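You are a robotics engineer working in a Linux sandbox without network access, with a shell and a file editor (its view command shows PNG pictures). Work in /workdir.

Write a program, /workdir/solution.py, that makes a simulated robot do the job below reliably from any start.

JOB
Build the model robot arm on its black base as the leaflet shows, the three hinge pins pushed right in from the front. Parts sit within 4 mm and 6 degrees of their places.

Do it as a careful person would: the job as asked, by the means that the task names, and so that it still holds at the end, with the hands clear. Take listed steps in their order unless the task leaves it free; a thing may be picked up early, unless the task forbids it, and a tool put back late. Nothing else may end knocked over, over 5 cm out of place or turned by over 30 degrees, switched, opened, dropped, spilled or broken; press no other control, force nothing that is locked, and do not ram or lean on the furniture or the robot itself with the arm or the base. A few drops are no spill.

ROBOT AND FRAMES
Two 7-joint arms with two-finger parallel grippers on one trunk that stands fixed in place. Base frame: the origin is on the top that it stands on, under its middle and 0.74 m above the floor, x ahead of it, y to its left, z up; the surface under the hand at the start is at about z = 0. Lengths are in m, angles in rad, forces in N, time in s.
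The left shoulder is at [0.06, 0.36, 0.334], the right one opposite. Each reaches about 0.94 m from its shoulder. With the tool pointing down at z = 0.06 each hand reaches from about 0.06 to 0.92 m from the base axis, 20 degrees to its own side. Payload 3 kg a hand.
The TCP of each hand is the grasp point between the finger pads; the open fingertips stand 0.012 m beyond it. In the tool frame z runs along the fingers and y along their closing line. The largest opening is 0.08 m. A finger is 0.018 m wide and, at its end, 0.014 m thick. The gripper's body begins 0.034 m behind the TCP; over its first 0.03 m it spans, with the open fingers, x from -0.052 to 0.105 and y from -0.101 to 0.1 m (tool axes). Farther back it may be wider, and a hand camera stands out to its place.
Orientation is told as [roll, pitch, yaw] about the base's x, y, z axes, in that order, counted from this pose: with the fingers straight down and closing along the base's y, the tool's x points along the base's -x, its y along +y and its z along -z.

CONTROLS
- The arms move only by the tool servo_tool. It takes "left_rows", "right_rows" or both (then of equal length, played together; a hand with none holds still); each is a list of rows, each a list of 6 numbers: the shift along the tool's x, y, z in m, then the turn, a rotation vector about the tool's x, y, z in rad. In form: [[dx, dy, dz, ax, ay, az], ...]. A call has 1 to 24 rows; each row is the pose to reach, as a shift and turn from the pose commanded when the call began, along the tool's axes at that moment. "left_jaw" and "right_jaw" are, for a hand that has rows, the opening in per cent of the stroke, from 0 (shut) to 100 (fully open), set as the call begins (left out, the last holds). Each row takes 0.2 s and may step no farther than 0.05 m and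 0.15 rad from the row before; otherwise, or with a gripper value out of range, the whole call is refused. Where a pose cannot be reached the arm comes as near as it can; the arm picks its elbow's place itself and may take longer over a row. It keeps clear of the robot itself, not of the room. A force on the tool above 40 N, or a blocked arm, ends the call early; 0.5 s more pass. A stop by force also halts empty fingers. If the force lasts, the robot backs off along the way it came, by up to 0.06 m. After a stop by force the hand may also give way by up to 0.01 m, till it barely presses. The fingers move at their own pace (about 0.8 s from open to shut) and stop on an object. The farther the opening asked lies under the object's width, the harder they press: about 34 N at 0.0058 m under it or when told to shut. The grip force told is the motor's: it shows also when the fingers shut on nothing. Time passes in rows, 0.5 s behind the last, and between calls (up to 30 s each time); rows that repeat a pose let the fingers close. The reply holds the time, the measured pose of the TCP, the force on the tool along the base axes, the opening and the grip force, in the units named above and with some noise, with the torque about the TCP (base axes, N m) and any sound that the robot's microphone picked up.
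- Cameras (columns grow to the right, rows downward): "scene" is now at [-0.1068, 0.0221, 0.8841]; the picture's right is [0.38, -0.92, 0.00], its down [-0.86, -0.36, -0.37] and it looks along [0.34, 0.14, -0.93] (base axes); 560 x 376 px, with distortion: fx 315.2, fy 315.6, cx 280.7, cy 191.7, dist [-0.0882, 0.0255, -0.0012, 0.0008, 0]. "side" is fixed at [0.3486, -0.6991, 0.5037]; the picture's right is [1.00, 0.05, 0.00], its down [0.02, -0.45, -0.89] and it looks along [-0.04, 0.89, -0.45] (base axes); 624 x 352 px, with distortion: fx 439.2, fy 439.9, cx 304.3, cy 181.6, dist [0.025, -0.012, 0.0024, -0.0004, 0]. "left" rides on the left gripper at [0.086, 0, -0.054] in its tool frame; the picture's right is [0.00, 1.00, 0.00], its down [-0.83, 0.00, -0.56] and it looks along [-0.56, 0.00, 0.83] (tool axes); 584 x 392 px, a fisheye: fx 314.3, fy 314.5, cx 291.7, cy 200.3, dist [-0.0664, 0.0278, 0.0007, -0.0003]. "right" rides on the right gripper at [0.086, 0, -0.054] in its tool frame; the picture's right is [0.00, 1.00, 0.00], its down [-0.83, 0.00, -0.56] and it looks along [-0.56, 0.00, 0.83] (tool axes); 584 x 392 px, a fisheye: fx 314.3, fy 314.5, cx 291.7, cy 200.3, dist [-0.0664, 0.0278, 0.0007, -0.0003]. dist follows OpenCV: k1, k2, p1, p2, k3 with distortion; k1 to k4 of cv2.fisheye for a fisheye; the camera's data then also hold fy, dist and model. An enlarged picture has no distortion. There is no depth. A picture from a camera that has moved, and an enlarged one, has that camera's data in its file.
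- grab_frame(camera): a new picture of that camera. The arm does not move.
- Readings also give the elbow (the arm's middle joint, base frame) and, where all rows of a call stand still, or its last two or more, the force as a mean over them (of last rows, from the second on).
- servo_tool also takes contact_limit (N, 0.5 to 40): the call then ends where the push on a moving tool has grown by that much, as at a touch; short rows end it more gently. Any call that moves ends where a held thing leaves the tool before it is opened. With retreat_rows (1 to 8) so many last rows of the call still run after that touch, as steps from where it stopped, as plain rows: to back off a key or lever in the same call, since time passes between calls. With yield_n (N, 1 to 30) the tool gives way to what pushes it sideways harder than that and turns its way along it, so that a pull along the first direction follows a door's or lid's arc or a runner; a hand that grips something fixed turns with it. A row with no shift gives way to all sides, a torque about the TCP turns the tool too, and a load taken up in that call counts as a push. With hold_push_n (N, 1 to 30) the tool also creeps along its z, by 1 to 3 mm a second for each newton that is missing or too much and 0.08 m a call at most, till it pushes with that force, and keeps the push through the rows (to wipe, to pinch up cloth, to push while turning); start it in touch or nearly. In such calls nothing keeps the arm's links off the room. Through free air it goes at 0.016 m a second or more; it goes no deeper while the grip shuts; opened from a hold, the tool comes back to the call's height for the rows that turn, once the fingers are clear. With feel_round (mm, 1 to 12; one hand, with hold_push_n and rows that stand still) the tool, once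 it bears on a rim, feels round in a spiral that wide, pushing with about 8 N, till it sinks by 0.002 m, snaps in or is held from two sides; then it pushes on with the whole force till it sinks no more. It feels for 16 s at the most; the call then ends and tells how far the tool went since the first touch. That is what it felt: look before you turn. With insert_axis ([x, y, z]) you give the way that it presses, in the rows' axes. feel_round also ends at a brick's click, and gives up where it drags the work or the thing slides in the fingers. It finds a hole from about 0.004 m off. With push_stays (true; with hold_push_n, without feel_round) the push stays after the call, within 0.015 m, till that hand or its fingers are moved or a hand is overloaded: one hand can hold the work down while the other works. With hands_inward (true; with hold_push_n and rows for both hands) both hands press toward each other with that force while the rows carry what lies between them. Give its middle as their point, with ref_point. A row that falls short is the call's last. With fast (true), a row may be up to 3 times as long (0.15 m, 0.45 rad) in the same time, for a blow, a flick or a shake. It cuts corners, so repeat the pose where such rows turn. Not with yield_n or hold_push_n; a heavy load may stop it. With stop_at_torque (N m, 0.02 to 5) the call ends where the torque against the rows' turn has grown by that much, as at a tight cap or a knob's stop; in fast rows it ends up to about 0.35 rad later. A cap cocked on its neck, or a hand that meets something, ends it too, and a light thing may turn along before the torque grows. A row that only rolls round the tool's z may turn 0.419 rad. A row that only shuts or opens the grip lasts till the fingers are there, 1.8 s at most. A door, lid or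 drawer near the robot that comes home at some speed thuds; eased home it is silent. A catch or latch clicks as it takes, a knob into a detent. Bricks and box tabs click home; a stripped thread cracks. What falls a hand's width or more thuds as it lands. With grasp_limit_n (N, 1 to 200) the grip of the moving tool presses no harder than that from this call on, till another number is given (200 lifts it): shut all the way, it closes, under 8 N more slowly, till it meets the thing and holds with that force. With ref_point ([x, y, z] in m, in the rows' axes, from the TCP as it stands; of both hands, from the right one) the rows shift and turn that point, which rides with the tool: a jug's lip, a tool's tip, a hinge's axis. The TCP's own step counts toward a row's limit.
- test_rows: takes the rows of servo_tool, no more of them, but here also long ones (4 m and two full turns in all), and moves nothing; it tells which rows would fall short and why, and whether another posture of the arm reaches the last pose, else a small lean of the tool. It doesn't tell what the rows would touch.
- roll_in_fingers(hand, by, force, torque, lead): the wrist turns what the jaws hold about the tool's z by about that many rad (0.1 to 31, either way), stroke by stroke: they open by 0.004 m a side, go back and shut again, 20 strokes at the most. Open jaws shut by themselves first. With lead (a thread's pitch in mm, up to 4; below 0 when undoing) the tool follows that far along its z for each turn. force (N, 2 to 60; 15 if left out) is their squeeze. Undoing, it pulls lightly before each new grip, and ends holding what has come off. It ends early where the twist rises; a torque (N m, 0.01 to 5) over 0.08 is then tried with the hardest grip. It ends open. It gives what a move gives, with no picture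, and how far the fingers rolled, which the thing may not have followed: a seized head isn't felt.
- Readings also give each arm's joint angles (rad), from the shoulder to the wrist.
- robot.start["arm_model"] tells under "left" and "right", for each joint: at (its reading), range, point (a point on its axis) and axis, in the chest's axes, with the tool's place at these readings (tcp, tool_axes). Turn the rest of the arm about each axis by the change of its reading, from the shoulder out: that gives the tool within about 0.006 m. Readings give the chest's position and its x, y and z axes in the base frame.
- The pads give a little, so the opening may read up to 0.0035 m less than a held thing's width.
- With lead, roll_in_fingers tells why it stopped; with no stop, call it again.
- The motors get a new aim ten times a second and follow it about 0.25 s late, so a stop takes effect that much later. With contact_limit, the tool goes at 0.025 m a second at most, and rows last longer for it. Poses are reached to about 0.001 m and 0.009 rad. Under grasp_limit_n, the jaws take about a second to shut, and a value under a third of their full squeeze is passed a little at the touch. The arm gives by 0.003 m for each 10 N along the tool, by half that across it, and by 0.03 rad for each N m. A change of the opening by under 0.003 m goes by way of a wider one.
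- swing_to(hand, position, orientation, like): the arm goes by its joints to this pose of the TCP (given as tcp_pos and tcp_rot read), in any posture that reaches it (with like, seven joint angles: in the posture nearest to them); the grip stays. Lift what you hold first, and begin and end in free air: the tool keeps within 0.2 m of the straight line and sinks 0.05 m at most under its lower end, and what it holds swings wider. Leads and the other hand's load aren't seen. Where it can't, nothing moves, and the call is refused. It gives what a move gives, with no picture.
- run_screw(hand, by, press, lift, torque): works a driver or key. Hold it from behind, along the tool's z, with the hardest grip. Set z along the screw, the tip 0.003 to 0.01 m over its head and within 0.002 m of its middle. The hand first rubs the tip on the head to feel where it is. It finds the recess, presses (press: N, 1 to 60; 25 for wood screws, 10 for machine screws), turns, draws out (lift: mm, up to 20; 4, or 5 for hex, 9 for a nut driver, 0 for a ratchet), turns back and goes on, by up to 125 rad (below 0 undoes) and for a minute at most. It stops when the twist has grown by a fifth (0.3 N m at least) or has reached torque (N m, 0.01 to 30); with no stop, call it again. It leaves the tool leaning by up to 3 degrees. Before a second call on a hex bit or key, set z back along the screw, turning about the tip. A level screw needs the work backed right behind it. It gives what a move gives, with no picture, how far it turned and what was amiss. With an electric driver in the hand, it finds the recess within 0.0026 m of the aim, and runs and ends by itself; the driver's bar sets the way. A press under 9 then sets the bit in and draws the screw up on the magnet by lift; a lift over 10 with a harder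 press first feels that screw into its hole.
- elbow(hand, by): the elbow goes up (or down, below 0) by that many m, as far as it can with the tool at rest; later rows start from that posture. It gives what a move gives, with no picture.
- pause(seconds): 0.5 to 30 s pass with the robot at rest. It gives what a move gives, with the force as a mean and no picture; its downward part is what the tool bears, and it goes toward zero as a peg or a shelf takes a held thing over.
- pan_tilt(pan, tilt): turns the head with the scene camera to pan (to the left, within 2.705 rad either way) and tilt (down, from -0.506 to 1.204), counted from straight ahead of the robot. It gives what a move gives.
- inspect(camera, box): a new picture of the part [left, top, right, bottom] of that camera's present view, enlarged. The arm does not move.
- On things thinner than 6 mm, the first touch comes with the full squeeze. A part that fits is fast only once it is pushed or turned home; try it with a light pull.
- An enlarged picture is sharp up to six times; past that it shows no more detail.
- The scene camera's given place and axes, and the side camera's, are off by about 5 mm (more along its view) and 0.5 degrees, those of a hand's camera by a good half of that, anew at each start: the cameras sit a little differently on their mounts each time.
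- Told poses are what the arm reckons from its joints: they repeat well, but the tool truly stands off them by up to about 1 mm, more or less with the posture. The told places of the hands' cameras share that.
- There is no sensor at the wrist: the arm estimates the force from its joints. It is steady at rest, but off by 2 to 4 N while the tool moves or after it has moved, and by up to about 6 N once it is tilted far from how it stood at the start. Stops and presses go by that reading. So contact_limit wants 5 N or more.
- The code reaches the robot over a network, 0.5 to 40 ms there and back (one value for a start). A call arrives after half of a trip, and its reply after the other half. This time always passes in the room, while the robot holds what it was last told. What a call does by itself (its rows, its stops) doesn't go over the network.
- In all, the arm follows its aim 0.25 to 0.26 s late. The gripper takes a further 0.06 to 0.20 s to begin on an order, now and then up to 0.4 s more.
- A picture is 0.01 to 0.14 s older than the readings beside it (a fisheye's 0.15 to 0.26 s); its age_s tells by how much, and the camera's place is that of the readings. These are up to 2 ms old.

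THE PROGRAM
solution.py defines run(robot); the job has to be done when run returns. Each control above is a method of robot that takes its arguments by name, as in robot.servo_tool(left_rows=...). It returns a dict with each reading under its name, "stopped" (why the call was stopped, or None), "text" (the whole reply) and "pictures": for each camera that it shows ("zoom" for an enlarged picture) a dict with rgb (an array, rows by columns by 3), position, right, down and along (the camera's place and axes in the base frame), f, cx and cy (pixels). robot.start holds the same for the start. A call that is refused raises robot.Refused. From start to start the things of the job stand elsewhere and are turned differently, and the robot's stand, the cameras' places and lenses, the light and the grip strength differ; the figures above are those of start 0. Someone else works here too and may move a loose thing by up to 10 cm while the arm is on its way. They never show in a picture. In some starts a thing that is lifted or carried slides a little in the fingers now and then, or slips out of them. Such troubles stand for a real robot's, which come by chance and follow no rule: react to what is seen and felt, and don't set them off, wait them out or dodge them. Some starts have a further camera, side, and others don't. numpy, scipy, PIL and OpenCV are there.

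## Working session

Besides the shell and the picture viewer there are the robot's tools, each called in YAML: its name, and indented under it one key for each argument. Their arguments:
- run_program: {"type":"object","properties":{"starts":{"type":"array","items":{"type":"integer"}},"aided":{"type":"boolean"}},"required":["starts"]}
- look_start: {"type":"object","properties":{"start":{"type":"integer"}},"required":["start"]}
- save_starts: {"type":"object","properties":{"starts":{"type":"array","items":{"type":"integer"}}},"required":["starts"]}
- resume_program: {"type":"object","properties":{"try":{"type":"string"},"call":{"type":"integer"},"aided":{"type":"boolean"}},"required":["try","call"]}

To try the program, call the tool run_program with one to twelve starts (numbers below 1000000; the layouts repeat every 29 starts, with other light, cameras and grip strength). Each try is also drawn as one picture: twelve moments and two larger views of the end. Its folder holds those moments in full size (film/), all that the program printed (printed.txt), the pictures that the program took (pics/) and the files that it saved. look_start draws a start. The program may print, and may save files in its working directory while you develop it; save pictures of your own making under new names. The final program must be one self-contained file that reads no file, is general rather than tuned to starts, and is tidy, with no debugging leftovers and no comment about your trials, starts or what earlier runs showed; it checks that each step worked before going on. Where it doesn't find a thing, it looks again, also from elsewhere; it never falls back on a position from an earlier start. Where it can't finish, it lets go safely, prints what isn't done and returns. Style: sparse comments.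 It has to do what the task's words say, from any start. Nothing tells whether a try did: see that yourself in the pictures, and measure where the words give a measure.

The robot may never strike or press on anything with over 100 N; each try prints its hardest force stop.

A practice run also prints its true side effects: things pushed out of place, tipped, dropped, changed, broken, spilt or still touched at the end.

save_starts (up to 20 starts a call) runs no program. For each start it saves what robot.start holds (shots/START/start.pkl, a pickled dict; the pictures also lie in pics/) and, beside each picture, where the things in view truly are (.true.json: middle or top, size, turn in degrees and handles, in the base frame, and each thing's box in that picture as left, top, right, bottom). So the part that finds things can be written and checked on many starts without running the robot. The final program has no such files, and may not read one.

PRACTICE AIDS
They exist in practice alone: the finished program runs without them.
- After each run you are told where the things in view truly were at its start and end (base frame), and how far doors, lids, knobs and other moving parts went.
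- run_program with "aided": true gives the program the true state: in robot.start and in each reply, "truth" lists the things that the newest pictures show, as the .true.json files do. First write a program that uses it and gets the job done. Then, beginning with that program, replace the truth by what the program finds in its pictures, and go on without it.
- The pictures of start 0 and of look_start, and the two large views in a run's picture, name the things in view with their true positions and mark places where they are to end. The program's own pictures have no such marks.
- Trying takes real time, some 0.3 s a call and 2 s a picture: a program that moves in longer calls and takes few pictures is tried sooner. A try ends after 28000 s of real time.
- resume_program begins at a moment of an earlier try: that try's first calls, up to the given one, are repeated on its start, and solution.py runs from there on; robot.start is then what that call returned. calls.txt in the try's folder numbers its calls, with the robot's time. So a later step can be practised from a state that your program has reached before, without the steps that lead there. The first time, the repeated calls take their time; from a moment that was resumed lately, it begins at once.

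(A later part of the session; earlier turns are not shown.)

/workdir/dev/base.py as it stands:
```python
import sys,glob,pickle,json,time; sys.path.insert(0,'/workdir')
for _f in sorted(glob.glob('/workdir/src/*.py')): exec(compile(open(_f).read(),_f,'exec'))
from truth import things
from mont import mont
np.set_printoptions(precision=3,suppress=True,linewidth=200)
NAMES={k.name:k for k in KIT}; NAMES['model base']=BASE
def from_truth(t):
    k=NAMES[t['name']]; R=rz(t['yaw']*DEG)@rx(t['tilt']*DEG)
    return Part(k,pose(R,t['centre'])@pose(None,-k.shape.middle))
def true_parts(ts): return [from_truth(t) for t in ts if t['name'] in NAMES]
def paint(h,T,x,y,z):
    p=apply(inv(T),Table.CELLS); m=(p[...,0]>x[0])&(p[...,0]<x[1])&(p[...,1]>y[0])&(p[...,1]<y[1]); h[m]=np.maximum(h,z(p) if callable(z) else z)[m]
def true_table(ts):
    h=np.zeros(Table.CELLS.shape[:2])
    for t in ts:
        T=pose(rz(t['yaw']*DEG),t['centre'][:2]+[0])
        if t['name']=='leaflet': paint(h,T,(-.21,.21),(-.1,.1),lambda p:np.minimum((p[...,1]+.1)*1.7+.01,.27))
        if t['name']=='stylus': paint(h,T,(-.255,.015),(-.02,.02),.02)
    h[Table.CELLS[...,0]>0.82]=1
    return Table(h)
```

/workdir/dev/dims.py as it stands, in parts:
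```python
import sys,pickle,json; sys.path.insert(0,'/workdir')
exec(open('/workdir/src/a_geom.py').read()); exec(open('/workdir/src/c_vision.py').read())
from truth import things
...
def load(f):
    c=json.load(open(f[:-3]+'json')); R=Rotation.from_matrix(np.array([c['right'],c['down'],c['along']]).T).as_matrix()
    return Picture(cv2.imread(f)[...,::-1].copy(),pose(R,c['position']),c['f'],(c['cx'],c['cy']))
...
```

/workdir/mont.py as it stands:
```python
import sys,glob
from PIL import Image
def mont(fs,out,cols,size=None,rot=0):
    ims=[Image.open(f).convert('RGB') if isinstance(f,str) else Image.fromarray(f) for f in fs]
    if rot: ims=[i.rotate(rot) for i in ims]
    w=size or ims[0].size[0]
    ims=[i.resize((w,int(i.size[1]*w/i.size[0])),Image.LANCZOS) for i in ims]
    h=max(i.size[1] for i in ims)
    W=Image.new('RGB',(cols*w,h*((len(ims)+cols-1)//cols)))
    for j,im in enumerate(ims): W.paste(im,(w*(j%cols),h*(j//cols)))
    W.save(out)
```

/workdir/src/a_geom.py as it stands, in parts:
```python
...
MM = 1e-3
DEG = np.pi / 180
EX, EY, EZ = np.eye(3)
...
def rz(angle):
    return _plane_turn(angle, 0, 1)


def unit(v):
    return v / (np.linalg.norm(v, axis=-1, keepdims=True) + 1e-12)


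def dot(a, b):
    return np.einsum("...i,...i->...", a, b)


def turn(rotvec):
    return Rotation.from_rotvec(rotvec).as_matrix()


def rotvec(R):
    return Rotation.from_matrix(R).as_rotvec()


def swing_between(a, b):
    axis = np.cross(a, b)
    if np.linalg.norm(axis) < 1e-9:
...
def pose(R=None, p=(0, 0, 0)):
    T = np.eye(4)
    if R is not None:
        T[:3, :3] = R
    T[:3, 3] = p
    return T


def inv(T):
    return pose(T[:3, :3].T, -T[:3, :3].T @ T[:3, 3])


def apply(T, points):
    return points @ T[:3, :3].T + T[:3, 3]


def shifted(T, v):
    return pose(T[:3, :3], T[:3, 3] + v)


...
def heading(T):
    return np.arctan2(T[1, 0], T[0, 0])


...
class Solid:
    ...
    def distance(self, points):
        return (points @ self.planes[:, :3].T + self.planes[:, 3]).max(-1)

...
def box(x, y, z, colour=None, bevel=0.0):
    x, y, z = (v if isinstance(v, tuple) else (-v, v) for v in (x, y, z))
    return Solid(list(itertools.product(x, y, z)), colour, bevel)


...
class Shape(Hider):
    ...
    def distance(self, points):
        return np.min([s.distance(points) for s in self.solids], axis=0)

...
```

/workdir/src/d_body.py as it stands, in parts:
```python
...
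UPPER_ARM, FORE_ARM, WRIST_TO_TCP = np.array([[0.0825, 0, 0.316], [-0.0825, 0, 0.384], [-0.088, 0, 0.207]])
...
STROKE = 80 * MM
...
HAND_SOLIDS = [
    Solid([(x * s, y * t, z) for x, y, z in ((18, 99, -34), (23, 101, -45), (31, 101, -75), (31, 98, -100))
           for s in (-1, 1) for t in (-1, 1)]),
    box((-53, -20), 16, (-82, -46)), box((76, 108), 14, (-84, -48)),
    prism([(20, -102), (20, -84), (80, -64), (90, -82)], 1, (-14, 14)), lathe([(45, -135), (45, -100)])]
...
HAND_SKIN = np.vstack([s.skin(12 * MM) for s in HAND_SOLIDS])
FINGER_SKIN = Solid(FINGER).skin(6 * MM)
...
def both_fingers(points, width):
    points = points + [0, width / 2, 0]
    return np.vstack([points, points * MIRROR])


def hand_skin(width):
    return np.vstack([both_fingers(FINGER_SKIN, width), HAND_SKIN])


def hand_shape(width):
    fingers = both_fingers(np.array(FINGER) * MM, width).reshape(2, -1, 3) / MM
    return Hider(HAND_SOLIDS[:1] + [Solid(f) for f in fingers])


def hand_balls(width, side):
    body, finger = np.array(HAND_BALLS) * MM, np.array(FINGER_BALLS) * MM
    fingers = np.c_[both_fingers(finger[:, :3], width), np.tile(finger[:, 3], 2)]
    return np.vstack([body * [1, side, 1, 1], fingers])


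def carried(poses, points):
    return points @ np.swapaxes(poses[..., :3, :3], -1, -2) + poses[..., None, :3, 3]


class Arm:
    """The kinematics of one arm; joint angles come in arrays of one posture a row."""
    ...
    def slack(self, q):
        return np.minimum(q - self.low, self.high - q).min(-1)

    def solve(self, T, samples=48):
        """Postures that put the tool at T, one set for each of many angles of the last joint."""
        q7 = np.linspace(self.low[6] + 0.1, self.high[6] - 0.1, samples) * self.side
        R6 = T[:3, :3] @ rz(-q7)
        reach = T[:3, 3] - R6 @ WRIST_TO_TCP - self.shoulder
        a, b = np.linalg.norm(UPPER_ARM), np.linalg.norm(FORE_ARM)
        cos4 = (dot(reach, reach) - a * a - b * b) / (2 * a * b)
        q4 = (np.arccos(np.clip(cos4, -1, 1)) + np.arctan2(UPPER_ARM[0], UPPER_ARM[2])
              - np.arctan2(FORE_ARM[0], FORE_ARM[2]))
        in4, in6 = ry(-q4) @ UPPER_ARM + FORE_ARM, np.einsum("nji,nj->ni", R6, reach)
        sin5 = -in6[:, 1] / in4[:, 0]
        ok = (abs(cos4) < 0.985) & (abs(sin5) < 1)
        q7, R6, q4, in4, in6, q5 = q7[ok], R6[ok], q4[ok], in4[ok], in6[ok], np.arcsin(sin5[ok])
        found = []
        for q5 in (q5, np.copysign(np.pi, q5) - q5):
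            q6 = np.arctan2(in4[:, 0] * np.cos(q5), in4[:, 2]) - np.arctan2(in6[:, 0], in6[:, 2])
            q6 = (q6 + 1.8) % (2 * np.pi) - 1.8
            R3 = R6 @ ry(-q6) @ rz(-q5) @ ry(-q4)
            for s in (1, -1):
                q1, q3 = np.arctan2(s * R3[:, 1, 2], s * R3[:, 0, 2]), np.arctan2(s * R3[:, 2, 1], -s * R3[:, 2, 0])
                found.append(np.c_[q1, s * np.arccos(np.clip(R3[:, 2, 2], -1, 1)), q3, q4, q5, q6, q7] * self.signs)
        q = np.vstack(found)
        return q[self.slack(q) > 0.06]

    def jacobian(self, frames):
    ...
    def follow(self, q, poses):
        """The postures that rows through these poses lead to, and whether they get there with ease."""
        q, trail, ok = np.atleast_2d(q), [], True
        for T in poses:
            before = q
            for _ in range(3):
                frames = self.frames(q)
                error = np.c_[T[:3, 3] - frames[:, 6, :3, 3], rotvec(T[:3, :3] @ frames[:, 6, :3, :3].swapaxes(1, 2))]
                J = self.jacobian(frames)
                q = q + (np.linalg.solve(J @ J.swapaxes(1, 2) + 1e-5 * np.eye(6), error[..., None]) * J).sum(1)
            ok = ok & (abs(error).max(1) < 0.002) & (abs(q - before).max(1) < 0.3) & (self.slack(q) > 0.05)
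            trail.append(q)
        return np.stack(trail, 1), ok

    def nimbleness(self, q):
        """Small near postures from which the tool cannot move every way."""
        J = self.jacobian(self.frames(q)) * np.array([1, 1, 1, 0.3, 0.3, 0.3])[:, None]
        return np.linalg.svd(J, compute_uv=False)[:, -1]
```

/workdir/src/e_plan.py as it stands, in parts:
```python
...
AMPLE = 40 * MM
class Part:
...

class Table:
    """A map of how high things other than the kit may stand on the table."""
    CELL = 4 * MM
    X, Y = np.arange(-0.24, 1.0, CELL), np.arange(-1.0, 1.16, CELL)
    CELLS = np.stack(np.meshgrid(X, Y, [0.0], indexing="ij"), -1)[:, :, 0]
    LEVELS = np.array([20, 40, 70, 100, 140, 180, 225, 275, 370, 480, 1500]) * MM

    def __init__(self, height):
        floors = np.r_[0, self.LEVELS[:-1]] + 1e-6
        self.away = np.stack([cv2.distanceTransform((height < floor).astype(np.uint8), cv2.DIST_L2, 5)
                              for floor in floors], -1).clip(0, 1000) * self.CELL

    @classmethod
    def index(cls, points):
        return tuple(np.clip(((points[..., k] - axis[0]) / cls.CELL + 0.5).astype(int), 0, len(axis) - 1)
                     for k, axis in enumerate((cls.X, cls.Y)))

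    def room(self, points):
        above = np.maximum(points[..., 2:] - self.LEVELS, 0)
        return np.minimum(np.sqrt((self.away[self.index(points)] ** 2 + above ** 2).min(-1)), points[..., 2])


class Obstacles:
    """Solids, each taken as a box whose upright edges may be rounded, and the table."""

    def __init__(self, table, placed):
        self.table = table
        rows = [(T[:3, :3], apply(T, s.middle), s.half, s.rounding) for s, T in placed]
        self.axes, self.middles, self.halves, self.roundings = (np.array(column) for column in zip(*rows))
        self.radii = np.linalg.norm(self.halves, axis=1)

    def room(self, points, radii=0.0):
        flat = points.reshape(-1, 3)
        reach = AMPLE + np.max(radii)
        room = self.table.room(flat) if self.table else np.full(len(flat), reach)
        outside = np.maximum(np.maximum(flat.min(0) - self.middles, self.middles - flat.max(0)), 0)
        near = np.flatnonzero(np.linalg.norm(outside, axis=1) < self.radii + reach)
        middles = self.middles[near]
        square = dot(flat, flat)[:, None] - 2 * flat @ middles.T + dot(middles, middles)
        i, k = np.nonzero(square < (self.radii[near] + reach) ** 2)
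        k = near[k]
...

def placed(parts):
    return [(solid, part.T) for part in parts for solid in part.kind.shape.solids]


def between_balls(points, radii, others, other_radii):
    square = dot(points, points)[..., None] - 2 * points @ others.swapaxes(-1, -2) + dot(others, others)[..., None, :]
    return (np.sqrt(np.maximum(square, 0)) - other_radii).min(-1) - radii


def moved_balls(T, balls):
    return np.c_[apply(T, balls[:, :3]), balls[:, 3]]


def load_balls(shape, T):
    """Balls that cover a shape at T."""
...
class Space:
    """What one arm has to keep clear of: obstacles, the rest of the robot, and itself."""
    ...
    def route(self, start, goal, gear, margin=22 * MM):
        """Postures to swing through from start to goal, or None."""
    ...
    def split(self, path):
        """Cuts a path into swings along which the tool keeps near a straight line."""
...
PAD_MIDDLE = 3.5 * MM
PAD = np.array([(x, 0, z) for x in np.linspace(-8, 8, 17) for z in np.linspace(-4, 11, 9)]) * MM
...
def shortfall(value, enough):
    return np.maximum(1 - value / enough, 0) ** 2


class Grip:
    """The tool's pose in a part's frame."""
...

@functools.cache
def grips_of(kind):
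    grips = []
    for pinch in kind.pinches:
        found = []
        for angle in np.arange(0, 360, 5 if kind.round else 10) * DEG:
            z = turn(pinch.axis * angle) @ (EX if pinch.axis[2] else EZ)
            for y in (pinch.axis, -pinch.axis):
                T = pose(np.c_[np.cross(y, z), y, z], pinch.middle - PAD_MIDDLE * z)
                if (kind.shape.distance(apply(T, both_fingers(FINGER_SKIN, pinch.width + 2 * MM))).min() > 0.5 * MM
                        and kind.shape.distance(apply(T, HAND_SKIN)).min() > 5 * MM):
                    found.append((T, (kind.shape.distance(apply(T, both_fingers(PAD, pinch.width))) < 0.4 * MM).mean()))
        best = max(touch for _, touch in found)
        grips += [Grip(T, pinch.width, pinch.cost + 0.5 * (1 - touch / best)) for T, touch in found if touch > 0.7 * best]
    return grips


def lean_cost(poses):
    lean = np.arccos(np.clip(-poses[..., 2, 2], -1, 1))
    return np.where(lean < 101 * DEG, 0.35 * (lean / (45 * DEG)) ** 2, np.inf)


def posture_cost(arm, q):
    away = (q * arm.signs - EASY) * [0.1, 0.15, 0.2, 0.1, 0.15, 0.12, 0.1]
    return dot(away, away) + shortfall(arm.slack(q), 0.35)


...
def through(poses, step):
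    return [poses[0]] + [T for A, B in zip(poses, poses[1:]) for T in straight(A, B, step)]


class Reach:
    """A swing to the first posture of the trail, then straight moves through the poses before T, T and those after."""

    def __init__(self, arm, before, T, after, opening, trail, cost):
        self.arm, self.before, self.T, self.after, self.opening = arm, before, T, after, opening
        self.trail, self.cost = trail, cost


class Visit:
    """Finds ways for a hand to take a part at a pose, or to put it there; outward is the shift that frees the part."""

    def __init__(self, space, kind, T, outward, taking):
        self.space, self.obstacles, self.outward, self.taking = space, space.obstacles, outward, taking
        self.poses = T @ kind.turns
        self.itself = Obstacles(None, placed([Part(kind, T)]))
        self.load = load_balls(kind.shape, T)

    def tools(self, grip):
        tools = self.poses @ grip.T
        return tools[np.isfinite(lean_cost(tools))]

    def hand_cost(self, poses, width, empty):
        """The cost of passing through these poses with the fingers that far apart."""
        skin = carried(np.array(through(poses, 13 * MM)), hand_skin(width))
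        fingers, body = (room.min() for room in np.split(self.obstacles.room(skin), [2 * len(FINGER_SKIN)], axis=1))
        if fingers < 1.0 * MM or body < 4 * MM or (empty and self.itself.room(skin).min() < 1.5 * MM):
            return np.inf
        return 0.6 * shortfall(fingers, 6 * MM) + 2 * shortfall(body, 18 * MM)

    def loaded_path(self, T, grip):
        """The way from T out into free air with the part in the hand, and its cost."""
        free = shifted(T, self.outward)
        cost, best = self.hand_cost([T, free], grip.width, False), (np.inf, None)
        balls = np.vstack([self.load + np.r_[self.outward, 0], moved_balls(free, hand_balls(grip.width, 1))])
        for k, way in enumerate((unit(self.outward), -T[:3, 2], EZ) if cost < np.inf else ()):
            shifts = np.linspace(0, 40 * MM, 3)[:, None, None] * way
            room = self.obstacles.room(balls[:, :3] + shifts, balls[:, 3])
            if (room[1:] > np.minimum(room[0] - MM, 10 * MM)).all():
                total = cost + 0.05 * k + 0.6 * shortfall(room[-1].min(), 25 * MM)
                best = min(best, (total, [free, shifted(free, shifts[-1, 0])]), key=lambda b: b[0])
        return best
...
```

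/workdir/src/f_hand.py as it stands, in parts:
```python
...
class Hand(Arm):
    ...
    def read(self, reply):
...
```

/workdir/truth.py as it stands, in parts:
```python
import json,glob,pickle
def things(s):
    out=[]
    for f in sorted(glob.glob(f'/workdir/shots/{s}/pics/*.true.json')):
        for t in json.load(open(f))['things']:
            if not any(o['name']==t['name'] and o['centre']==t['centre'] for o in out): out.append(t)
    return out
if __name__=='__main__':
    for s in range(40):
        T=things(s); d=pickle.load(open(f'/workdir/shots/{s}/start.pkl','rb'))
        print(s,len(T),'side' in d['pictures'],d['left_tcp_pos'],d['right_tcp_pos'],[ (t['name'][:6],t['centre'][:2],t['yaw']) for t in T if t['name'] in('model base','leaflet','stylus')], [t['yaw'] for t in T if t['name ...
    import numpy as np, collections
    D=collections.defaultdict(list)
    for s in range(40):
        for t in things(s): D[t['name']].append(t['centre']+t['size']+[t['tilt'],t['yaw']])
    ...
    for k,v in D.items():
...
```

```bash
cd /workdir && python - <<'EOF'
s=open('src/a_geom.py').read()
s=s.replace('''def turn(rotvec):
    return Rotation.from_rotvec(rotvec).as_matrix()


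def rotvec(R):
    return Rotation.from_matrix(R).as_rotvec()
''','''def turn(rotvec):
    return cv2.Rodrigues(np.array(rotvec, float))[0]


def rotvec(R):
    sine = (R[..., [2, 0, 1], [1, 2, 0]] - R[..., [1, 2, 0], [2, 0, 1]]) / 2
    size = np.sqrt(dot(sine, sine)) + 1e-15
    angle = np.arctan2(size, (np.einsum("...ii", R) - 1) / 2)
    return Rotation.from_matrix(R).as_rotvec() if angle.max() > 3 else sine * (angle / size)[..., None]
''')
open('src/a_geom.py','w').write(s)

s=open('src/d_body.py').read()
s=s.replace('''    def solve(self, T, samples=48):
        """Postures that put the tool at T, one set for each of many angles of the last joint."""
        q7 = np.linspace(self.low[6] + 0.1, self.high[6] - 0.1, samples) * self.side
        R6 = T[:3, :3] @ rz(-q7)
        reach = T[:3, 3] - R6 @ WRIST_TO_TCP - self.shoulder
''','''    def solve(self, poses, samples=48):
        """Postures that put the tool at the poses, for many angles of the last joint, and the pose each is for."""
        poses = np.reshape(poses, (-1, 4, 4))
        index = np.repeat(np.arange(len(poses)), samples)
        q7 = np.tile(np.linspace(self.low[6] + 0.1, self.high[6] - 0.1, samples), len(poses)) * self.side
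        R6 = poses[index, :3, :3] @ rz(-q7)
        reach = poses[index, :3, 3] - R6 @ WRIST_TO_TCP - self.shoulder
''')
s=s.replace('''        return q[self.slack(q) > 0.06]
''','''        inside = self.slack(q) > 0.06
        return q[inside], np.tile(index[ok], 4)[inside]
''')
s=s.replace("box((76, 108), 14, (-84, -48))","box((76, 106), 14, (-84, -48))")
s=s.replace("for _ in range(3):\n                frames","for _ in range(2):\n                frames").replace("abs(error).max(1) < 0.002","abs(error).max(1) < 0.006")
s=s.replace('''def hand_shape(width):''','''def hand_corners(width):
    return np.vstack([both_fingers(FINGER_SKIN[::6], width), HAND_SKIN[::8]]
                     + [solid.corners for solid in HAND_SOLIDS[:3]])


def hand_shape(width):''')
open('src/d_body.py','w').write(s)

s=open('src/e_plan.py').read()
i=s.index('class Table:'); j=s.index('def placed(')
s=s[:i]+'''class Table:
    """How far it is to the things on the table other than the kit, given a map of how high they may be."""
    CELL, LAYER = 4 * MM, 8 * MM
    X, Y, Z = np.arange(-0.24, 1.0, CELL), np.arange(-1.0, 1.16, CELL), np.arange(0, 0.62, LAYER)
    CELLS = np.stack(np.meshgrid(X, Y, [0.0], indexing="ij"), -1)[:, :, 0]
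    LEVELS = np.array([0, 16, 40, 70, 100, 140, 180, 225, 275, 370, 480, 1500]) * MM

    def __init__(self, height):
        self.field = np.full((len(self.Z), *height.shape), 255, np.uint8)
        for floor, level in zip(self.LEVELS, self.LEVELS[1:]):
            away = cv2.distanceTransform((height <= floor).astype(np.uint8), cv2.DIST_L2, 5).clip(0, 1000) * self.CELL
            for k in np.flatnonzero(self.Z < level + 0.13):
                if k == 0 or self.Z[k] > level:
                    layer = (np.hypot(away, max(self.Z[k] - level, 0)) / MM).clip(0, 255).astype(np.uint8)
                np.minimum(self.field[k], layer, out=self.field[k])

    @classmethod
    def index(cls, x, y):
        return tuple(((v - axis[0]) / cls.CELL + 0.5).clip(0, len(axis) - 1).astype(int)
                     for v, axis in ((x, cls.X), (y, cls.Y)))

    def room(self, x, y, z):
        layer = (z / self.LAYER + 0.5).clip(0, len(self.Z) - 1).astype(int)
        return np.minimum(self.field[(layer, *self.index(x, y))] * MM, z)


class Obstacles:
    """The table and solids; each solid is taken as a box whose upright edges may be rounded."""

    def __init__(self, table, placed):
        self.table = table
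        rows = [(T[:3, :3], apply(T, s.middle), s.half, s.rounding) for s, T in placed]
        self.axes, self.middles, self.halves, self.roundings = (np.array(column) for column in zip(*rows))
        self.extents = np.einsum("nij,nj->ni", abs(self.axes), self.halves)

    def room(self, points, radii=0.0, ample=AMPLE):
        xyz = np.ascontiguousarray(points.reshape(-1, 3).T)
        reach = ample + np.max(radii)
        room = self.table.room(*xyz) if self.table else np.full(xyz.shape[1], reach)
        lows, highs = self.middles - self.extents - reach, self.middles + self.extents + reach
        for k in np.flatnonzero(((lows < xyz.max(1)) & (highs > xyz.min(1))).all(1)):
            i = np.flatnonzero((xyz[2] < highs[k, 2]) & (xyz[1] > lows[k, 1]) & (xyz[1] < highs[k, 1])
                               & (xyz[0] > lows[k, 0]) & (xyz[0] < highs[k, 0]))
            if len(i):
                u, v, w = abs(self.axes[k].T @ (xyz[:, i] - self.middles[k, :, None])) - self.halves[k, :, None]
                r = self.roundings[k]
                room[i] = np.minimum(room[i], past_corner(past_corner(u + r, v + r) - r, w))
        return np.minimum(room.reshape(points.shape[:-1]) - radii, ample)


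def past_corner(u, v):
    far = np.maximum(u, v)
    return np.where(np.minimum(u, v) > 0, np.sqrt(u * u + v * v), far)


'''+s[j:]
s=s.replace('''    square = dot(points, points)[..., None] - 2 * points @ others.swapaxes(-1, -2) + dot(others, others)[..., None, :]
    return (np.sqrt(np.maximum(square, 0)) - other_radii).min(-1) - radii
''','''    points, others = points.astype(np.float32), others.astype(np.float32)
    square = dot(points, points)[..., None, :] - 2 * others @ points.swapaxes(-1, -2) + dot(others, others)[..., None]
    return (np.sqrt(np.maximum(square, 0)) - other_radii[:, None].astype(np.float32)).min(-2) - radii
''')
i=s.index('@functools.cache'); j=s.index('def lean_cost')
s=s[:i]+'''@functools.cache
def grips_of(kind):
    grips, known = [], np.zeros((1, 4, 4))
    for pinch in kind.pinches:
        found = []
        for angle in np.arange(0, 360, 5 if kind.round else 10) * DEG:
            z = turn(pinch.axis * angle) @ (EX if pinch.axis[2] else EZ)
            for y in (pinch.axis, -pinch.axis):
                T = pose(np.c_[np.cross(y, z), y, z], pinch.middle - PAD_MIDDLE * z)
                if (kind.shape.distance(apply(T, both_fingers(FINGER_SKIN, pinch.width + 2 * MM))).min() > 0.5 * MM
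                        and kind.shape.distance(apply(T, HAND_SKIN)).min() > 5 * MM):
                    found.append((T, (kind.shape.distance(apply(T, both_fingers(PAD, pinch.width))) < 0.4 * MM).mean()))
        best = max(touch for _, touch in found)
        for T, touch in found:
            if touch > 0.7 * best and abs(known - T).max((1, 2)).min() > 1e-4:
                grips.append(Grip(T, pinch.width, pinch.cost + 0.5 * (1 - touch / best)))
                known = np.vstack([known, kind.turns @ T])
    return grips


'''+s[j:]
i=s.index('class Reach:')
s=s[:i]+'''class Reach:
    """A swing to the start of a trail of postures, then straight moves through before, T and after."""

    def __init__(self, before, T, after, opening, trails, costs):
        self.before, self.T, self.after, self.opening = before, T, after, opening
        self.trails, self.costs, self.cost, self.trail = trails, costs, costs.min(), trails[costs.argmin()]


def squeeze_cost(room):
    """The cost of the room (poses, points) left round the fingers and round the hand's body."""
    fingers, body = room
    cost = 0.6 * shortfall(fingers, 6 * MM) + 2 * shortfall(body, 18 * MM)
    return np.where((fingers > MM) & (body > 4 * MM), cost, np.inf)


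class Visit:
    """Ways for a hand to take a part at a pose, or to put it there; outward is the shift that frees the part.

    costs holds an estimate for each grip and each turn of the part; improve makes a grip's best one firmer."""

    def __init__(self, space, kind, T, outward, taking, grips=None):
        self.space, self.obstacles, self.outward, self.taking = space, space.obstacles, outward, taking
        self.grips = grips or grips_of(kind)
        self.tools = (T @ kind.turns) @ np.array([grip.T for grip in self.grips])[:, None]
        self.itself = Obstacles(None, placed([Part(kind, T)]))
        self.load = load_balls(kind.shape, T)
        self.costs = lean_cost(self.tools) + 0.4
        self.stage, self.reaches = np.zeros(len(self.grips), int), {}

    def squeeze(self, poses, points, fingers):
        room = self.obstacles.room(carried(poses, points), ample=18 * MM)
        return squeeze_cost((room[:, :fingers].min(1), room[:, fingers:].min(1)))

    def arm_cost(self, q, gear):
        arm, room = self.space.arm, self.space.room(q, gear, True).min(1)
        return (posture_cost(arm, q) + np.where(room > 0, 1.5 * shortfall(room, 30 * MM), np.inf)
                + 2 * shortfall(arm.nimbleness(q), 0.09))

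    def improve(self, g, most):
        """Works on grip g if it has not passed stage most yet; tells whether it did."""
        grip, costs, arm = self.grips[g], self.costs[g], self.space.arm
        live, k = np.flatnonzero(np.isfinite(costs)), costs.argmin()
        if self.stage[g] > most or (g, k) in self.reaches:
            return False
        if self.stage[g] == 0:
            costs[live] += self.squeeze(self.tools[g, live], hand_corners(grip.width + 7 * MM), 2 * len(FINGER_SKIN[::6]))
        elif self.stage[g] == 1:
            q, index = arm.solve(self.tools[g, live], 20 if len(live) > 2 else 48)
            least = np.full(len(live), np.inf)
            if len(q):
                np.minimum.at(least, index, self.arm_cost(q, hand_balls(grip.width, arm.side)))
            costs[live] += least - 0.45
        else:
            reach = self.reaches[g, k] = self.reach(self.tools[g, k], grip)
            costs[k] = reach.cost - 0.4 if reach else np.inf
        self.stage[g] = min(self.stage[g] + 1, 2)
        return True

    def hand_cost(self, poses, width, empty):
        """The cost of passing through these poses with the fingers that far apart."""
        poses, skin = np.array(through(poses, 13 * MM)), hand_skin(width)
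        if empty and self.itself.room(carried(poses, skin), ample=2 * MM).min() < 1.5 * MM:
            return np.inf
        return self.squeeze(poses, skin, 2 * len(FINGER_SKIN)).max()

    def loaded_path(self, T, grip):
        """The way from T out into free air with the part in the hand, and its cost."""
        free = shifted(T, self.outward)
        cost, best = self.hand_cost([T, free], grip.width, False), (np.inf, None)
        balls = np.vstack([self.load + np.r_[self.outward, 0], moved_balls(free, hand_balls(grip.width, 1))])
        for k, way in enumerate((unit(self.outward), -T[:3, 2], EZ) if cost < np.inf else ()):
            shifts = np.linspace(0, 40 * MM, 3)[:, None, None] * way
            room = self.obstacles.room(balls[:, :3] + shifts, balls[:, 3])
            if (room[1:] > np.minimum(room[0] - MM, 10 * MM)).all():
                total = cost + 0.05 * k + 0.6 * shortfall(room[-1].min(), 25 * MM)
                best = min(best, (total, [free, shifted(free, shifts[-1, 0])]), key=lambda b: b[0])
        return best

    def empty_path(self, T, grip):
        """The way from T out into free air with open fingers, their opening, and its cost."""
        best = (np.inf, None, None)
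        for k, way in enumerate((-T[:3, 2], unit(self.outward), EZ)):
            for spare, extra in ((9, 0), (6, 0.1), (3.5, 0.35)):
                if extra + 0.2 * k < best[0] - 0.1:
                    opening, away = min(grip.width + 2 * spare * MM, STROKE), shifted(T, 75 * MM * way)
                    total = self.hand_cost([T, away], opening, True) + extra + 0.2 * k
                    best = min(best, (total, [away], opening), key=lambda b: b[0])
        return best

    def reach(self, T, grip):
        first, loaded = self.loaded_path(T, grip)
        second, empty, opening = self.empty_path(T, grip) if loaded else (np.inf, None, None)
        if not empty:
            return None
        before, after = (empty, loaded) if self.taking else (loaded[::-1], empty)
        arm, gear = self.space.arm, hand_balls(opening, self.space.arm.side)
        q = arm.solve(before[0])[0]
        costs = self.arm_cost(q, gear) if len(q) else np.array([np.inf])
        if costs.min() == np.inf:
            return None
        trails, ok = arm.follow(q[np.argsort(costs)[:min(14, np.isfinite(costs).sum())]],
                                through(before + [T] + after, 30 * MM))
        if not ok.any():
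            return None
        costs = self.arm_cost(trails[ok].reshape(-1, 7), gear).reshape(ok.sum(), -1).max(1)
        costs += max(first, second) + 0.3 * min(first, second) + lean_cost(T)
        return Reach(before, T, after, opening, trails[ok], costs) if costs.min() < np.inf else None


class Transfer:
    """One grip that serves to take a part and to put it somewhere."""

    def __init__(self, arm, grip, take, put):
        self.arm, self.grip, self.take, self.put = arm, grip, take, put
        costs = take.costs[:, None] + put.costs + 0.06 * abs(take.trails[:, None, -1] - put.trails[:, 0]).sum(2)
        i, k = np.unravel_index(costs.argmin(), costs.shape)
        take.trail, put.trail = take.trails[i], put.trails[k]
        self.cost = grip.cost + take.cost + put.cost


def plan_transfer(pairs, limit=9.0):
    """A cheap transfer among pairs of a taking and a putting visit, and its pair's number."""
    own = np.array([grip.cost for grip in pairs[0][0].grips])
    while True:
        totals = np.array([own + take.costs.min(1) + put.costs.min(1) for take, put in pairs])
        n, g = np.unravel_index(totals.argmin(), totals.shape)
        if totals[n, g] > limit:
            return None, None
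        take, put = pairs[n]
        if not any(visit.improve(g, stage) for stage in range(3) for visit in (put, take)):
            return Transfer(take.space.arm, take.grips[g], *(v.reaches[g, v.costs[g].argmin()] for v in (take, put))), n
'''
open('src/e_plan.py','w').write(s)
EOF
cat > dev/feas.py <<'EOF'
exec(open('/workdir/dev/base.py').read())
REST=box((-25,25),(-14,2),(9,41))
def setup(s):
    d=pickle.load(open(f'/workdir/shots/{s}/start.pkl','rb')); ts=things(s)
    parts=true_parts(ts); table=true_table(ts); arms=[Arm(d,n) for n in('left','right')]
    fixed=[(REST,p.T) for p in parts if p.kind is PIN]
    done={BASE:[p for p in parts if p.kind is BASE][0]}; done[BASE].step=True
    return parts,table,arms,fixed,done
def visits(st,parts,table,arms,fixed,done):
    goal=done[st.host].T@st.place; pairs=[]; who=[]
    for a,o in (arms,arms[::-1]):
        put=Visit(Space(a,Obstacles(table,placed([p for p in parts if p.step or p.kind is not st.kind])+fixed),o.column),st.kind,goal,-done[st.host].T[:3,:3]@st.way*(st.depth+6*MM),False)
        for part in [p for p in parts if p.kind is st.kind and not p.step]:
            sp=Space(a,Obstacles(table,placed([p for p in parts if p is not part])+fixed),o.column)
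            pairs.append((Visit(sp,st.kind,part.T,EZ*.04,True),put)); who.append(part)
    return goal,pairs,who
def run(s,yaw=None):
    W=parts,table,arms,fixed,done=setup(s)
    line=f'{s:2d} y={done[BASE].T[1,3]:.2f} yaw={heading(done[BASE].T)/DEG:5.0f} '; t0=time.time(); tr_t=0
    for st in LEAFLET:
        goal,pairs,who=visits(st,*W); tr,n=plan_transfer(pairs)
        if tr:
            part=who[n]; gear=np.vstack([hand_balls(tr.grip.width,tr.arm.side),load_balls(st.kind.shape,inv(tr.grip.T))]); t1=time.time()
            r=pairs[n][0].space.route(tr.take.trail[-1],tr.put.trail[0],gear); tr_t+=time.time()-t1
            ln=lambda T:np.arccos(np.clip(-T[2,2],-1,1))/DEG
            line+=f'|{tr.arm.name[0]}{tr.cost:.1f} {ln(tr.take.T):.0f}/{ln(tr.put.T):.0f} {len(r) if r else "X"}'
        else: line+='|NONE'+st.title[:7]; part=who[0]
        part.T=goal; part.step=st; done[st.kind]=part
    print(line,f'{time.time()-t0:.0f}s {tr_t:.0f}s',flush=True)
if __name__=='__main__':
    for s in map(int,sys.argv[1:]): run(s)
EOF
export OMP_NUM_THREADS=1 OPENBLAS_NUM_THREADS=1; (timeout 550 python dev/feas.py 0 1 2 3 > /tmp/a.txt &  timeout 550 python dev/feas.py 4 5 6 7 >/tmp/b.txt; wait); cat /tmp/a.txt /tmp/b.txt
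```

```text
 0 y=0.17 yaw= -122 |l1.5 10/10 1|l1.5 30/30 4|r3.7 10/80 2|r2.6 15/47 2|l1.7 10/10 2|r3.6 15/33 3|NONEbase mo|r0.3 0/0 3|r0.8 0/0 3|l0.8 20/20 1|r0.3 0/0 6|r2.0 30/30 4|r0.6 5/5 2|l0.5 0/0 1 12s 3s
 1 y=-0.01 yaw= -173 |r1.1 10/10 2|r0.1 0/0 1|l2.6 10/80 3|l2.1 15/47 3|l0.7 0/0 1|l3.0 20/36 4|NONEbase mo|r0.4 0/0 3|l0.4 10/10 2|r1.2 20/20 1|l1.0 10/10 2|l2.5 25/38 5|l1.2 5/5 4|r0.6 0/0 1 5s 1s
 2 y=0.20 yaw=   -9 |l1.4 10/10 1|r0.2 0/0 1|r2.3 30/60 2|l2.8 15/47 2|l1.5 10/10 2|l3.1 20/36 1|NONEbase mo|l0.5 0/0 2|r2.3 50/50 3|r1.0 20/20 4|l1.1 10/10 2|l2.6 5/16 1|l0.6 5/5 1|l0.4 0/0 1 6s 0s
 3 y=0.09 yaw=  -96 |r1.8 10/10 2|l0.4 0/0 2|l1.3 30/60 2|r2.9 15/33 4|r1.7 40/40 2|r2.4 25/38 4|NONEbase mo|l0.7 0/0 3|l0.2 0/0 1|l1.3 20/20 1|l0.6 0/0 1|l2.8 5/16 1|l0.6 5/5 1|l0.4 0/0 1 5s 1s
 4 y=0.13 yaw=  -87 |r1.8 10/10 1|l1.2 0/0 3|l2.3 30/60 2|l2.8 15/33 1|r1.1 10/10 1|l2.2 30/41 1|NONEbase mo|r0.2 0/0 2|r1.1 0/0 X|l1.1 20/20 4|l0.5 0/0 1|l1.8 15/21 2|l0.7 5/5 2|l0.4 0/0 1 10s 2s
 5 y=0.21 yaw=  -19 |l2.3 10/10 3|r1.3 20/20 1|r3.8 0/90 3|l2.7 15/33 1|l0.7 0/0 2|l3.0 20/36 1|NONEbase mo|r0.1 0/0 3|l0.3 0/0 1|NONEforearm|l1.9 20/20 3|r2.0 15/15 2|l0.9 5/5 3|l0.4 0/0 1 6s 1s
 6 y=0.20 yaw= -180 |l1.5 10/10 1|r0.2 0/0 1|l1.5 20/70 2|l2.4 15/33 4|l2.7 50/50 6|l3.0 20/36 3|NONEbase mo|l0.1 0/0 1|l0.2 5/5 1|r1.4 20/20 1|r0.2 0/0 2|r1.6 15/21 3|l1.8 35/35 3|r0.5 0/0 1 4s 1s
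 7 y=0.07 yaw=  -79 |r1.1 10/10 1|r0.7 0/0 1|r1.5 20/70 3|l2.1 15/47 1|l0.5 0/0 4|l2.6 10/90 2|NONEbase mo|l0.3 0/0 2|r0.1 0/0 2|l0.9 20/20 2|NONEwrist h|l2.4 10/18 2|l0.6 5/5 1|l0.4 0/0 1 4s 0s
```

```bash
cd /workdir && cat > dev/why.py <<'EOF'
exec(open('/workdir/dev/feas.py').read().split("def run")[0])
s=int(sys.argv[1]); title=sys.argv[2]
W=parts,table,arms,fixed,done=setup(s)
for st in LEAFLET:
    goal,pairs,who=visits(st,*W)
    if st.title.startswith(title): break
    part=who[0]; part.T=goal; part.step=st; done[st.kind]=part
print([p.middle for p in who[:len(who)//2]],goal[:3,3])
V=[pairs[0][1],pairs[-1][1]]+[p[0] for p in pairs]
for g,G in enumerate(V[0].grips):
    out=[]
    for v in V:
        c=[]
        while np.isfinite(v.costs[g].min()) and v.improve(g,2): c.append(v.costs[g].min())
        out.append(f'{v.costs[g].min():.1f}' if np.isfinite(v.costs[g].min()) else '-%d'%len(c))
    if any(o not in('-0','-1') for o in out[:2]): print((G.T[:3,3]*1e3).round(0),'z',G.T[:3,2].round(2),'x',G.T[:3,0].round(2),'put',out[:2],'take',out[2:])
EOF
export OMP_NUM_THREADS=1 OPENBLAS_NUM_THREADS=1; python dev/why.py 3 "base mo"; python dev/why.py 5 "forearm" | head -30;  python dev/why.py 7 "wrist h" | head -30
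```

```text
[array([ 0.421, -0.352,  0.02 ]), array([ 0.238, -0.024,  0.02 ]), array([ 0.438, -0.068,  0.02 ])] [0.285 0.14  0.008]
[-3.  0. 28.] z [ 0.91  0.   -0.42] x [ 0.42 -0.    0.91] put ['1.7', '-8'] take ['-1', '-1', '-1', '-1', '-1', '-1']
[-3.  0. 29.] z [ 0.87  0.   -0.5 ] x [ 0.5  -0.    0.87] put ['-9', '-9'] take ['-2', '-3', '-1', '1.4', '-2', '-1']
[-3.  0. 29.] z [ 0.82  0.   -0.57] x [ 0.57 -0.    0.82] put ['-10', '-9'] take ['-2', '1.2', '-1', '0.4', '1.3', '-1']
[-2.  0. 30.] z [ 0.64  0.   -0.77] x [-0.77  0.   -0.64] put ['-8', '-9'] take ['-1', '-1', '-1', '-1', '-1', '-1']
[-2.  0. 30.] z [ 0.57  0.   -0.82] x [-0.82  0.   -0.57] put ['-9', '-9'] take ['-5', '0.9', '1.6', '0.6', '1.1', '1.4']
[-2.  0. 30.] z [ 0.5   0.   -0.87] x [-0.87  0.   -0.5 ] put ['-5', '-5'] take ['-5', '0.2', '1.2', '-0.2', '0.4', '0.7']
[-3.  0. 35.] z [ 0.94  0.   -0.34] x [ 0.34 -0.    0.94] put ['1.8', '-3'] take ['-1', '-1', '-1', '-1', '-1', '-1']
[-3.  0. 35.] z [ 0.91  0.   -0.42] x [ 0.42 -0.    0.91] put ['-8', '-8'] take ['-2', '-3', '-1', '1.3', '-3', '-1']
[-3.  0. 36.] z [ 0.87  0.   -0.5 ] x [ 0.5  -0.    0.87] put ['-9', '-9'] take ['-2', '1.5', '-1', '0.5', '1.6', '-1']
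[-2.  0. 37.] z [ 0.64  0.   -0.77] x [-0.77  0.   -0.64] put ['-8', '-9'] take ['-6', '1.4', '-3', '1.2', '1.6', '-3']
[-2.  0. 37.] z [ 0.57  0.   -0.82] x [-0.82  0.   -0.57] put ['-9', '-9'] take ['-5', '0.2', '1.0', '-0.1', '0.5', '0.8']
[-2.  0. 37.] z [ 0.5   0.   -0.87] x [-0.87  0.   -0.5 ] put ['-5', '-5'] take ['-8', '0.1', '0.7', '-0.2', '0.3', '0.2']
[array([0.1  , 0.1  , 0.016])] [0.404 0.193 0.2  ]
[ 8.  0. -4.] z [0. 0. 1.] x [-1.  0.  0.] put ['-3', '-3'] take ['-2', '-2']
[ 7.  0. -3.] z [0.17 0.   0.98] x [-0.98  0.    0.17] put ['-3', '-3'] take ['1.5', '0.8']
[9. 0. 3.] z [-0.17  0.   -0.98] x [-0.98  0.    0.17] put ['1.3', '1.3'] take ['-2', '-2']
[9. 0. 3.] z [-0.17  0.   -0.98] x [ 0.98  0.   -0.17] put ['-3', '-3'] take ['-2', '-2']
[9. 0. 3.] z [-0.34  0.   -0.94] x [-0.94  0.    0.34] put ['-0.0', '-0.1'] take ['-2', '-2']
[9. 0. 3.] z [-0.34  0.   -0.94] x [ 0.94  0.   -0.34] put ['-3', '-3'] take ['-2', '-2']
[10.  0.  3.] z [-0.5   0.   -0.87] x [-0.87  0.    0.5 ] put ['-0.2', '-0.1'] take ['-2', '-2']
[10.  0.  3.] z [-0.5   0.   -0.87] x [ 0.87  0.   -0.5 ] put ['-3', '-3'] take ['-2', '-2']
[10.  0.  3.] z [-0.64  0.   -0.77] x [-0.77  0.    0.64] put ['0.8', '0.8'] take ['-2', '-2']
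[10.  0.  3.] z [-0.64  0.   -0.77] x [ 0.77  0.   -0.64] put ['-3', '-3'] take ['-1', '-1']
[ 0.  0. -4.] z [0. 0. 1.] x [-1.  0.  0.] put ['-3', '-3'] take ['-3', '1.1']
[-1.  0. -3.] z [0.17 0.   0.98] x [-0.98  0.    0.17] put ['-3', '-3'] take ['1.1', '0.4']
[1. 0. 3.] z [-0.17  0.   -0.98] x [-0.98  0.    0.17] put ['1.1', '1.2'] take ['-2', '-2']
[1. 0. 3.] z [-0.34  0.   -0.94] x [-0.94  0.    0.34] put ['-0.1', '-0.1'] take ['-2', '-2']
[1. 0. 3.] z [-0.34  0.   -0.94] x [ 0.94  0.   -0.34] put ['-3', '-3'] take ['-2', '-2']
[2. 0. 3.] z [-0.5   0.   -0.87] x [-0.87  0.    0.5 ] put ['-0.2', '-0.1'] take ['-2', '-2']
[2. 0. 3.] z [-0.5   0.   -0.87] x [ 0.87  0.   -0.5 ] put ['-3', '-3'] take ['-2', '-2']
[2. 0. 3.] z [-0.64  0.   -0.77] x [-0.77  0.    0.64] put ['0.4', '0.5'] take ['-2', '-2']
[2. 0. 3.] z [-0.64  0.   -0.77] x [ 0.77  0.   -0.64] put ['-3', '-3'] take ['-1', '-1']
[42.  0. -4.] z [0. 0. 1.] x [1. 0. 0.] put ['-3', '-3'] take ['-2', '-2']
[42.  0. -4.] z [0. 0. 1.] x [-1.  0.  0.] put ['-3', '-3'] take ['-2', '-2']
[41.  0. -3.] z [0.17 0.   0.98] x [ 0.98  0.   -0.17] put ['0.5', '0.3'] take ['-2', '-2']
[41.  0. -3.] z [0.34 0.   0.94] x [ 0.94  0.   -0.34] put ['-3', '-3'] take ['-2', '-2']
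[43.  0.  3.] z [-0.17  0.   -0.98] x [-0.98  0.    0.17] put ['0.7', '0.7'] take ['-2', '-2']
[43.  0.  3.] z [-0.17  0.   -0.98] x [ 0.98  0.   -0.17] put ['-3', '-3'] take ['-2', '-2']
[43.  0.  3.] z [-0.34  0.   -0.94] x [-0.94  0.    0.34] put ['0.1', '0.1'] take ['-2', '-2']
[44.  0.  3.] z [-0.5   0.   -0.87] x [-0.87  0.    0.5 ] put ['-3', '-3'] take ['-2', '-2']
[44.  0.  3.] z [-0.64  0.   -0.77] x [-0.77  0.    0.64] put ['-3', '-3'] take ['-2', '-2']
[45.  0.  2.] z [-0.77  0.   -0.64] x [-0.64  0.    0.77] put ['-2', '-2'] take ['-2', '-2']
[array([0.189, 0.054, 0.018])] [ 0.329 -0.001  0.2  ]
[38.  0. -4.] z [0. 0. 1.] x [1. 0. 0.] put ['-0.1', '-0.3'] take ['-1', '-1']
[37.  0. -3.] z [0.17 0.   0.98] x [ 0.98  0.   -0.17] put ['-0.1', '-0.4'] take ['-2', '-2']
[37.  0. -3.] z [0.34 0.   0.94] x [ 0.94  0.   -0.34] put ['0.3', '-0.0'] take ['-2', '-2']
[39.  0.  3.] z [-0.17  0.   -0.98] x [-0.98  0.    0.17] put ['0.2', '0.4'] take ['-1', '-1']
[39.  0.  3.] z [-0.17  0.   -0.98] x [ 0.98  0.   -0.17] put ['-0.1', '-0.3'] take ['-1', '-1']
[39.  0.  3.] z [-0.34  0.   -0.94] x [-0.94  0.    0.34] put ['-0.3', '-0.2'] take ['-1', '-1']
[39.  0.  3.] z [-0.34  0.   -0.94] x [ 0.94  0.   -0.34] put ['-0.1', '-0.2'] take ['-1', '-1']
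[40.  0.  3.] z [-0.5   0.   -0.87] x [-0.87  0.    0.5 ] put ['-0.2', '-0.0'] take ['-1', '-1']
[40.  0.  3.] z [-0.5   0.   -0.87] x [ 0.87  0.   -0.5 ] put ['-0.0', '-0.1'] take ['-1', '-1']
[41.  0.  2.] z [-0.77  0.   -0.64] x [ 0.64  0.   -0.77] put ['0.2', '0.2'] take ['-1', '-1']
[28.  0. -4.] z [0. 0. 1.] x [1. 0. 0.] put ['-0.1', '-0.4'] take ['-1', '-1']
[27.  0. -3.] z [0.17 0.   0.98] x [ 0.98  0.   -0.17] put ['-0.1', '-0.4'] take ['-2', '-2']
[27.  0. -3.] z [0.34 0.   0.94] x [ 0.94  0.   -0.34] put ['1.6', '1.3'] take ['-2', '-2']
[29.  0.  3.] z [-0.17  0.   -0.98] x [-0.98  0.    0.17] put ['0.6', '0.7'] take ['-1', '-1']
[29.  0.  3.] z [-0.17  0.   -0.98] x [ 0.98  0.   -0.17] put ['-0.1', '-0.3'] take ['-1', '-1']
[29.  0.  3.] z [-0.34  0.   -0.94] x [-0.94  0.    0.34] put ['-0.3', '-0.2'] take ['-1', '-1']
[29.  0.  3.] z [-0.34  0.   -0.94] x [ 0.94  0.   -0.34] put ['-0.1', '-0.2'] take ['-1', '-1']
[30.  0.  3.] z [-0.5   0.   -0.87] x [-0.87  0.    0.5 ] put ['-0.2', '-0.1'] take ['-1', '-1']
[30.  0.  3.] z [-0.5   0.   -0.87] x [ 0.87  0.   -0.5 ] put ['-0.0', '-0.1'] take ['-1', '-1']
[31. -3.  0.] z [0.34 0.94 0.  ] x [ 0.94 -0.34  0.  ] put ['1.8', '1.6'] take ['-1', '-1']
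[31. -3.  0.] z [0.17 0.98 0.  ] x [-0.98  0.17  0.  ] put ['1.5', '1.7'] take ['-1', '-1']
[31. -3.  0.] z [0.17 0.98 0.  ] x [ 0.98 -0.17  0.  ] put ['1.5', '1.1'] take ['-1', '-1']
[32. -4.  0.] z [0. 1. 0.] x [-1.  0.  0.] put ['1.1', '1.2'] take ['-1', '-1']
[32. -4.  0.] z [0. 1. 0.] x [ 1. -0.  0.] put ['1.5', '1.1'] take ['-1', '-1']
[33. -3.  0.] z [-0.17  0.98  0.  ] x [-0.98 -0.17  0.  ] put ['1.1', '1.2'] take ['-1', '-1']
[33. -3.  0.] z [-0.17  0.98  0.  ] x [ 0.98  0.17 -0.  ] put ['1.5', '1.0'] take ['-1', '-1']
[33. -3.  0.] z [-0.34  0.94  0.  ] x [-0.94 -0.34  0.  ] put ['1.1', '1.2'] take ['-1', '-1']
[33. -3.  0.] z [-0.34  0.94  0.  ] x [ 0.94  0.34 -0.  ] put ['1.6', '1.0'] take ['-1', '-1']
[34. -3.  0.] z [-0.5   0.87  0.  ] x [-0.87 -0.5   0.  ] put ['1.7', '1.2'] take ['-1', '-1']
```

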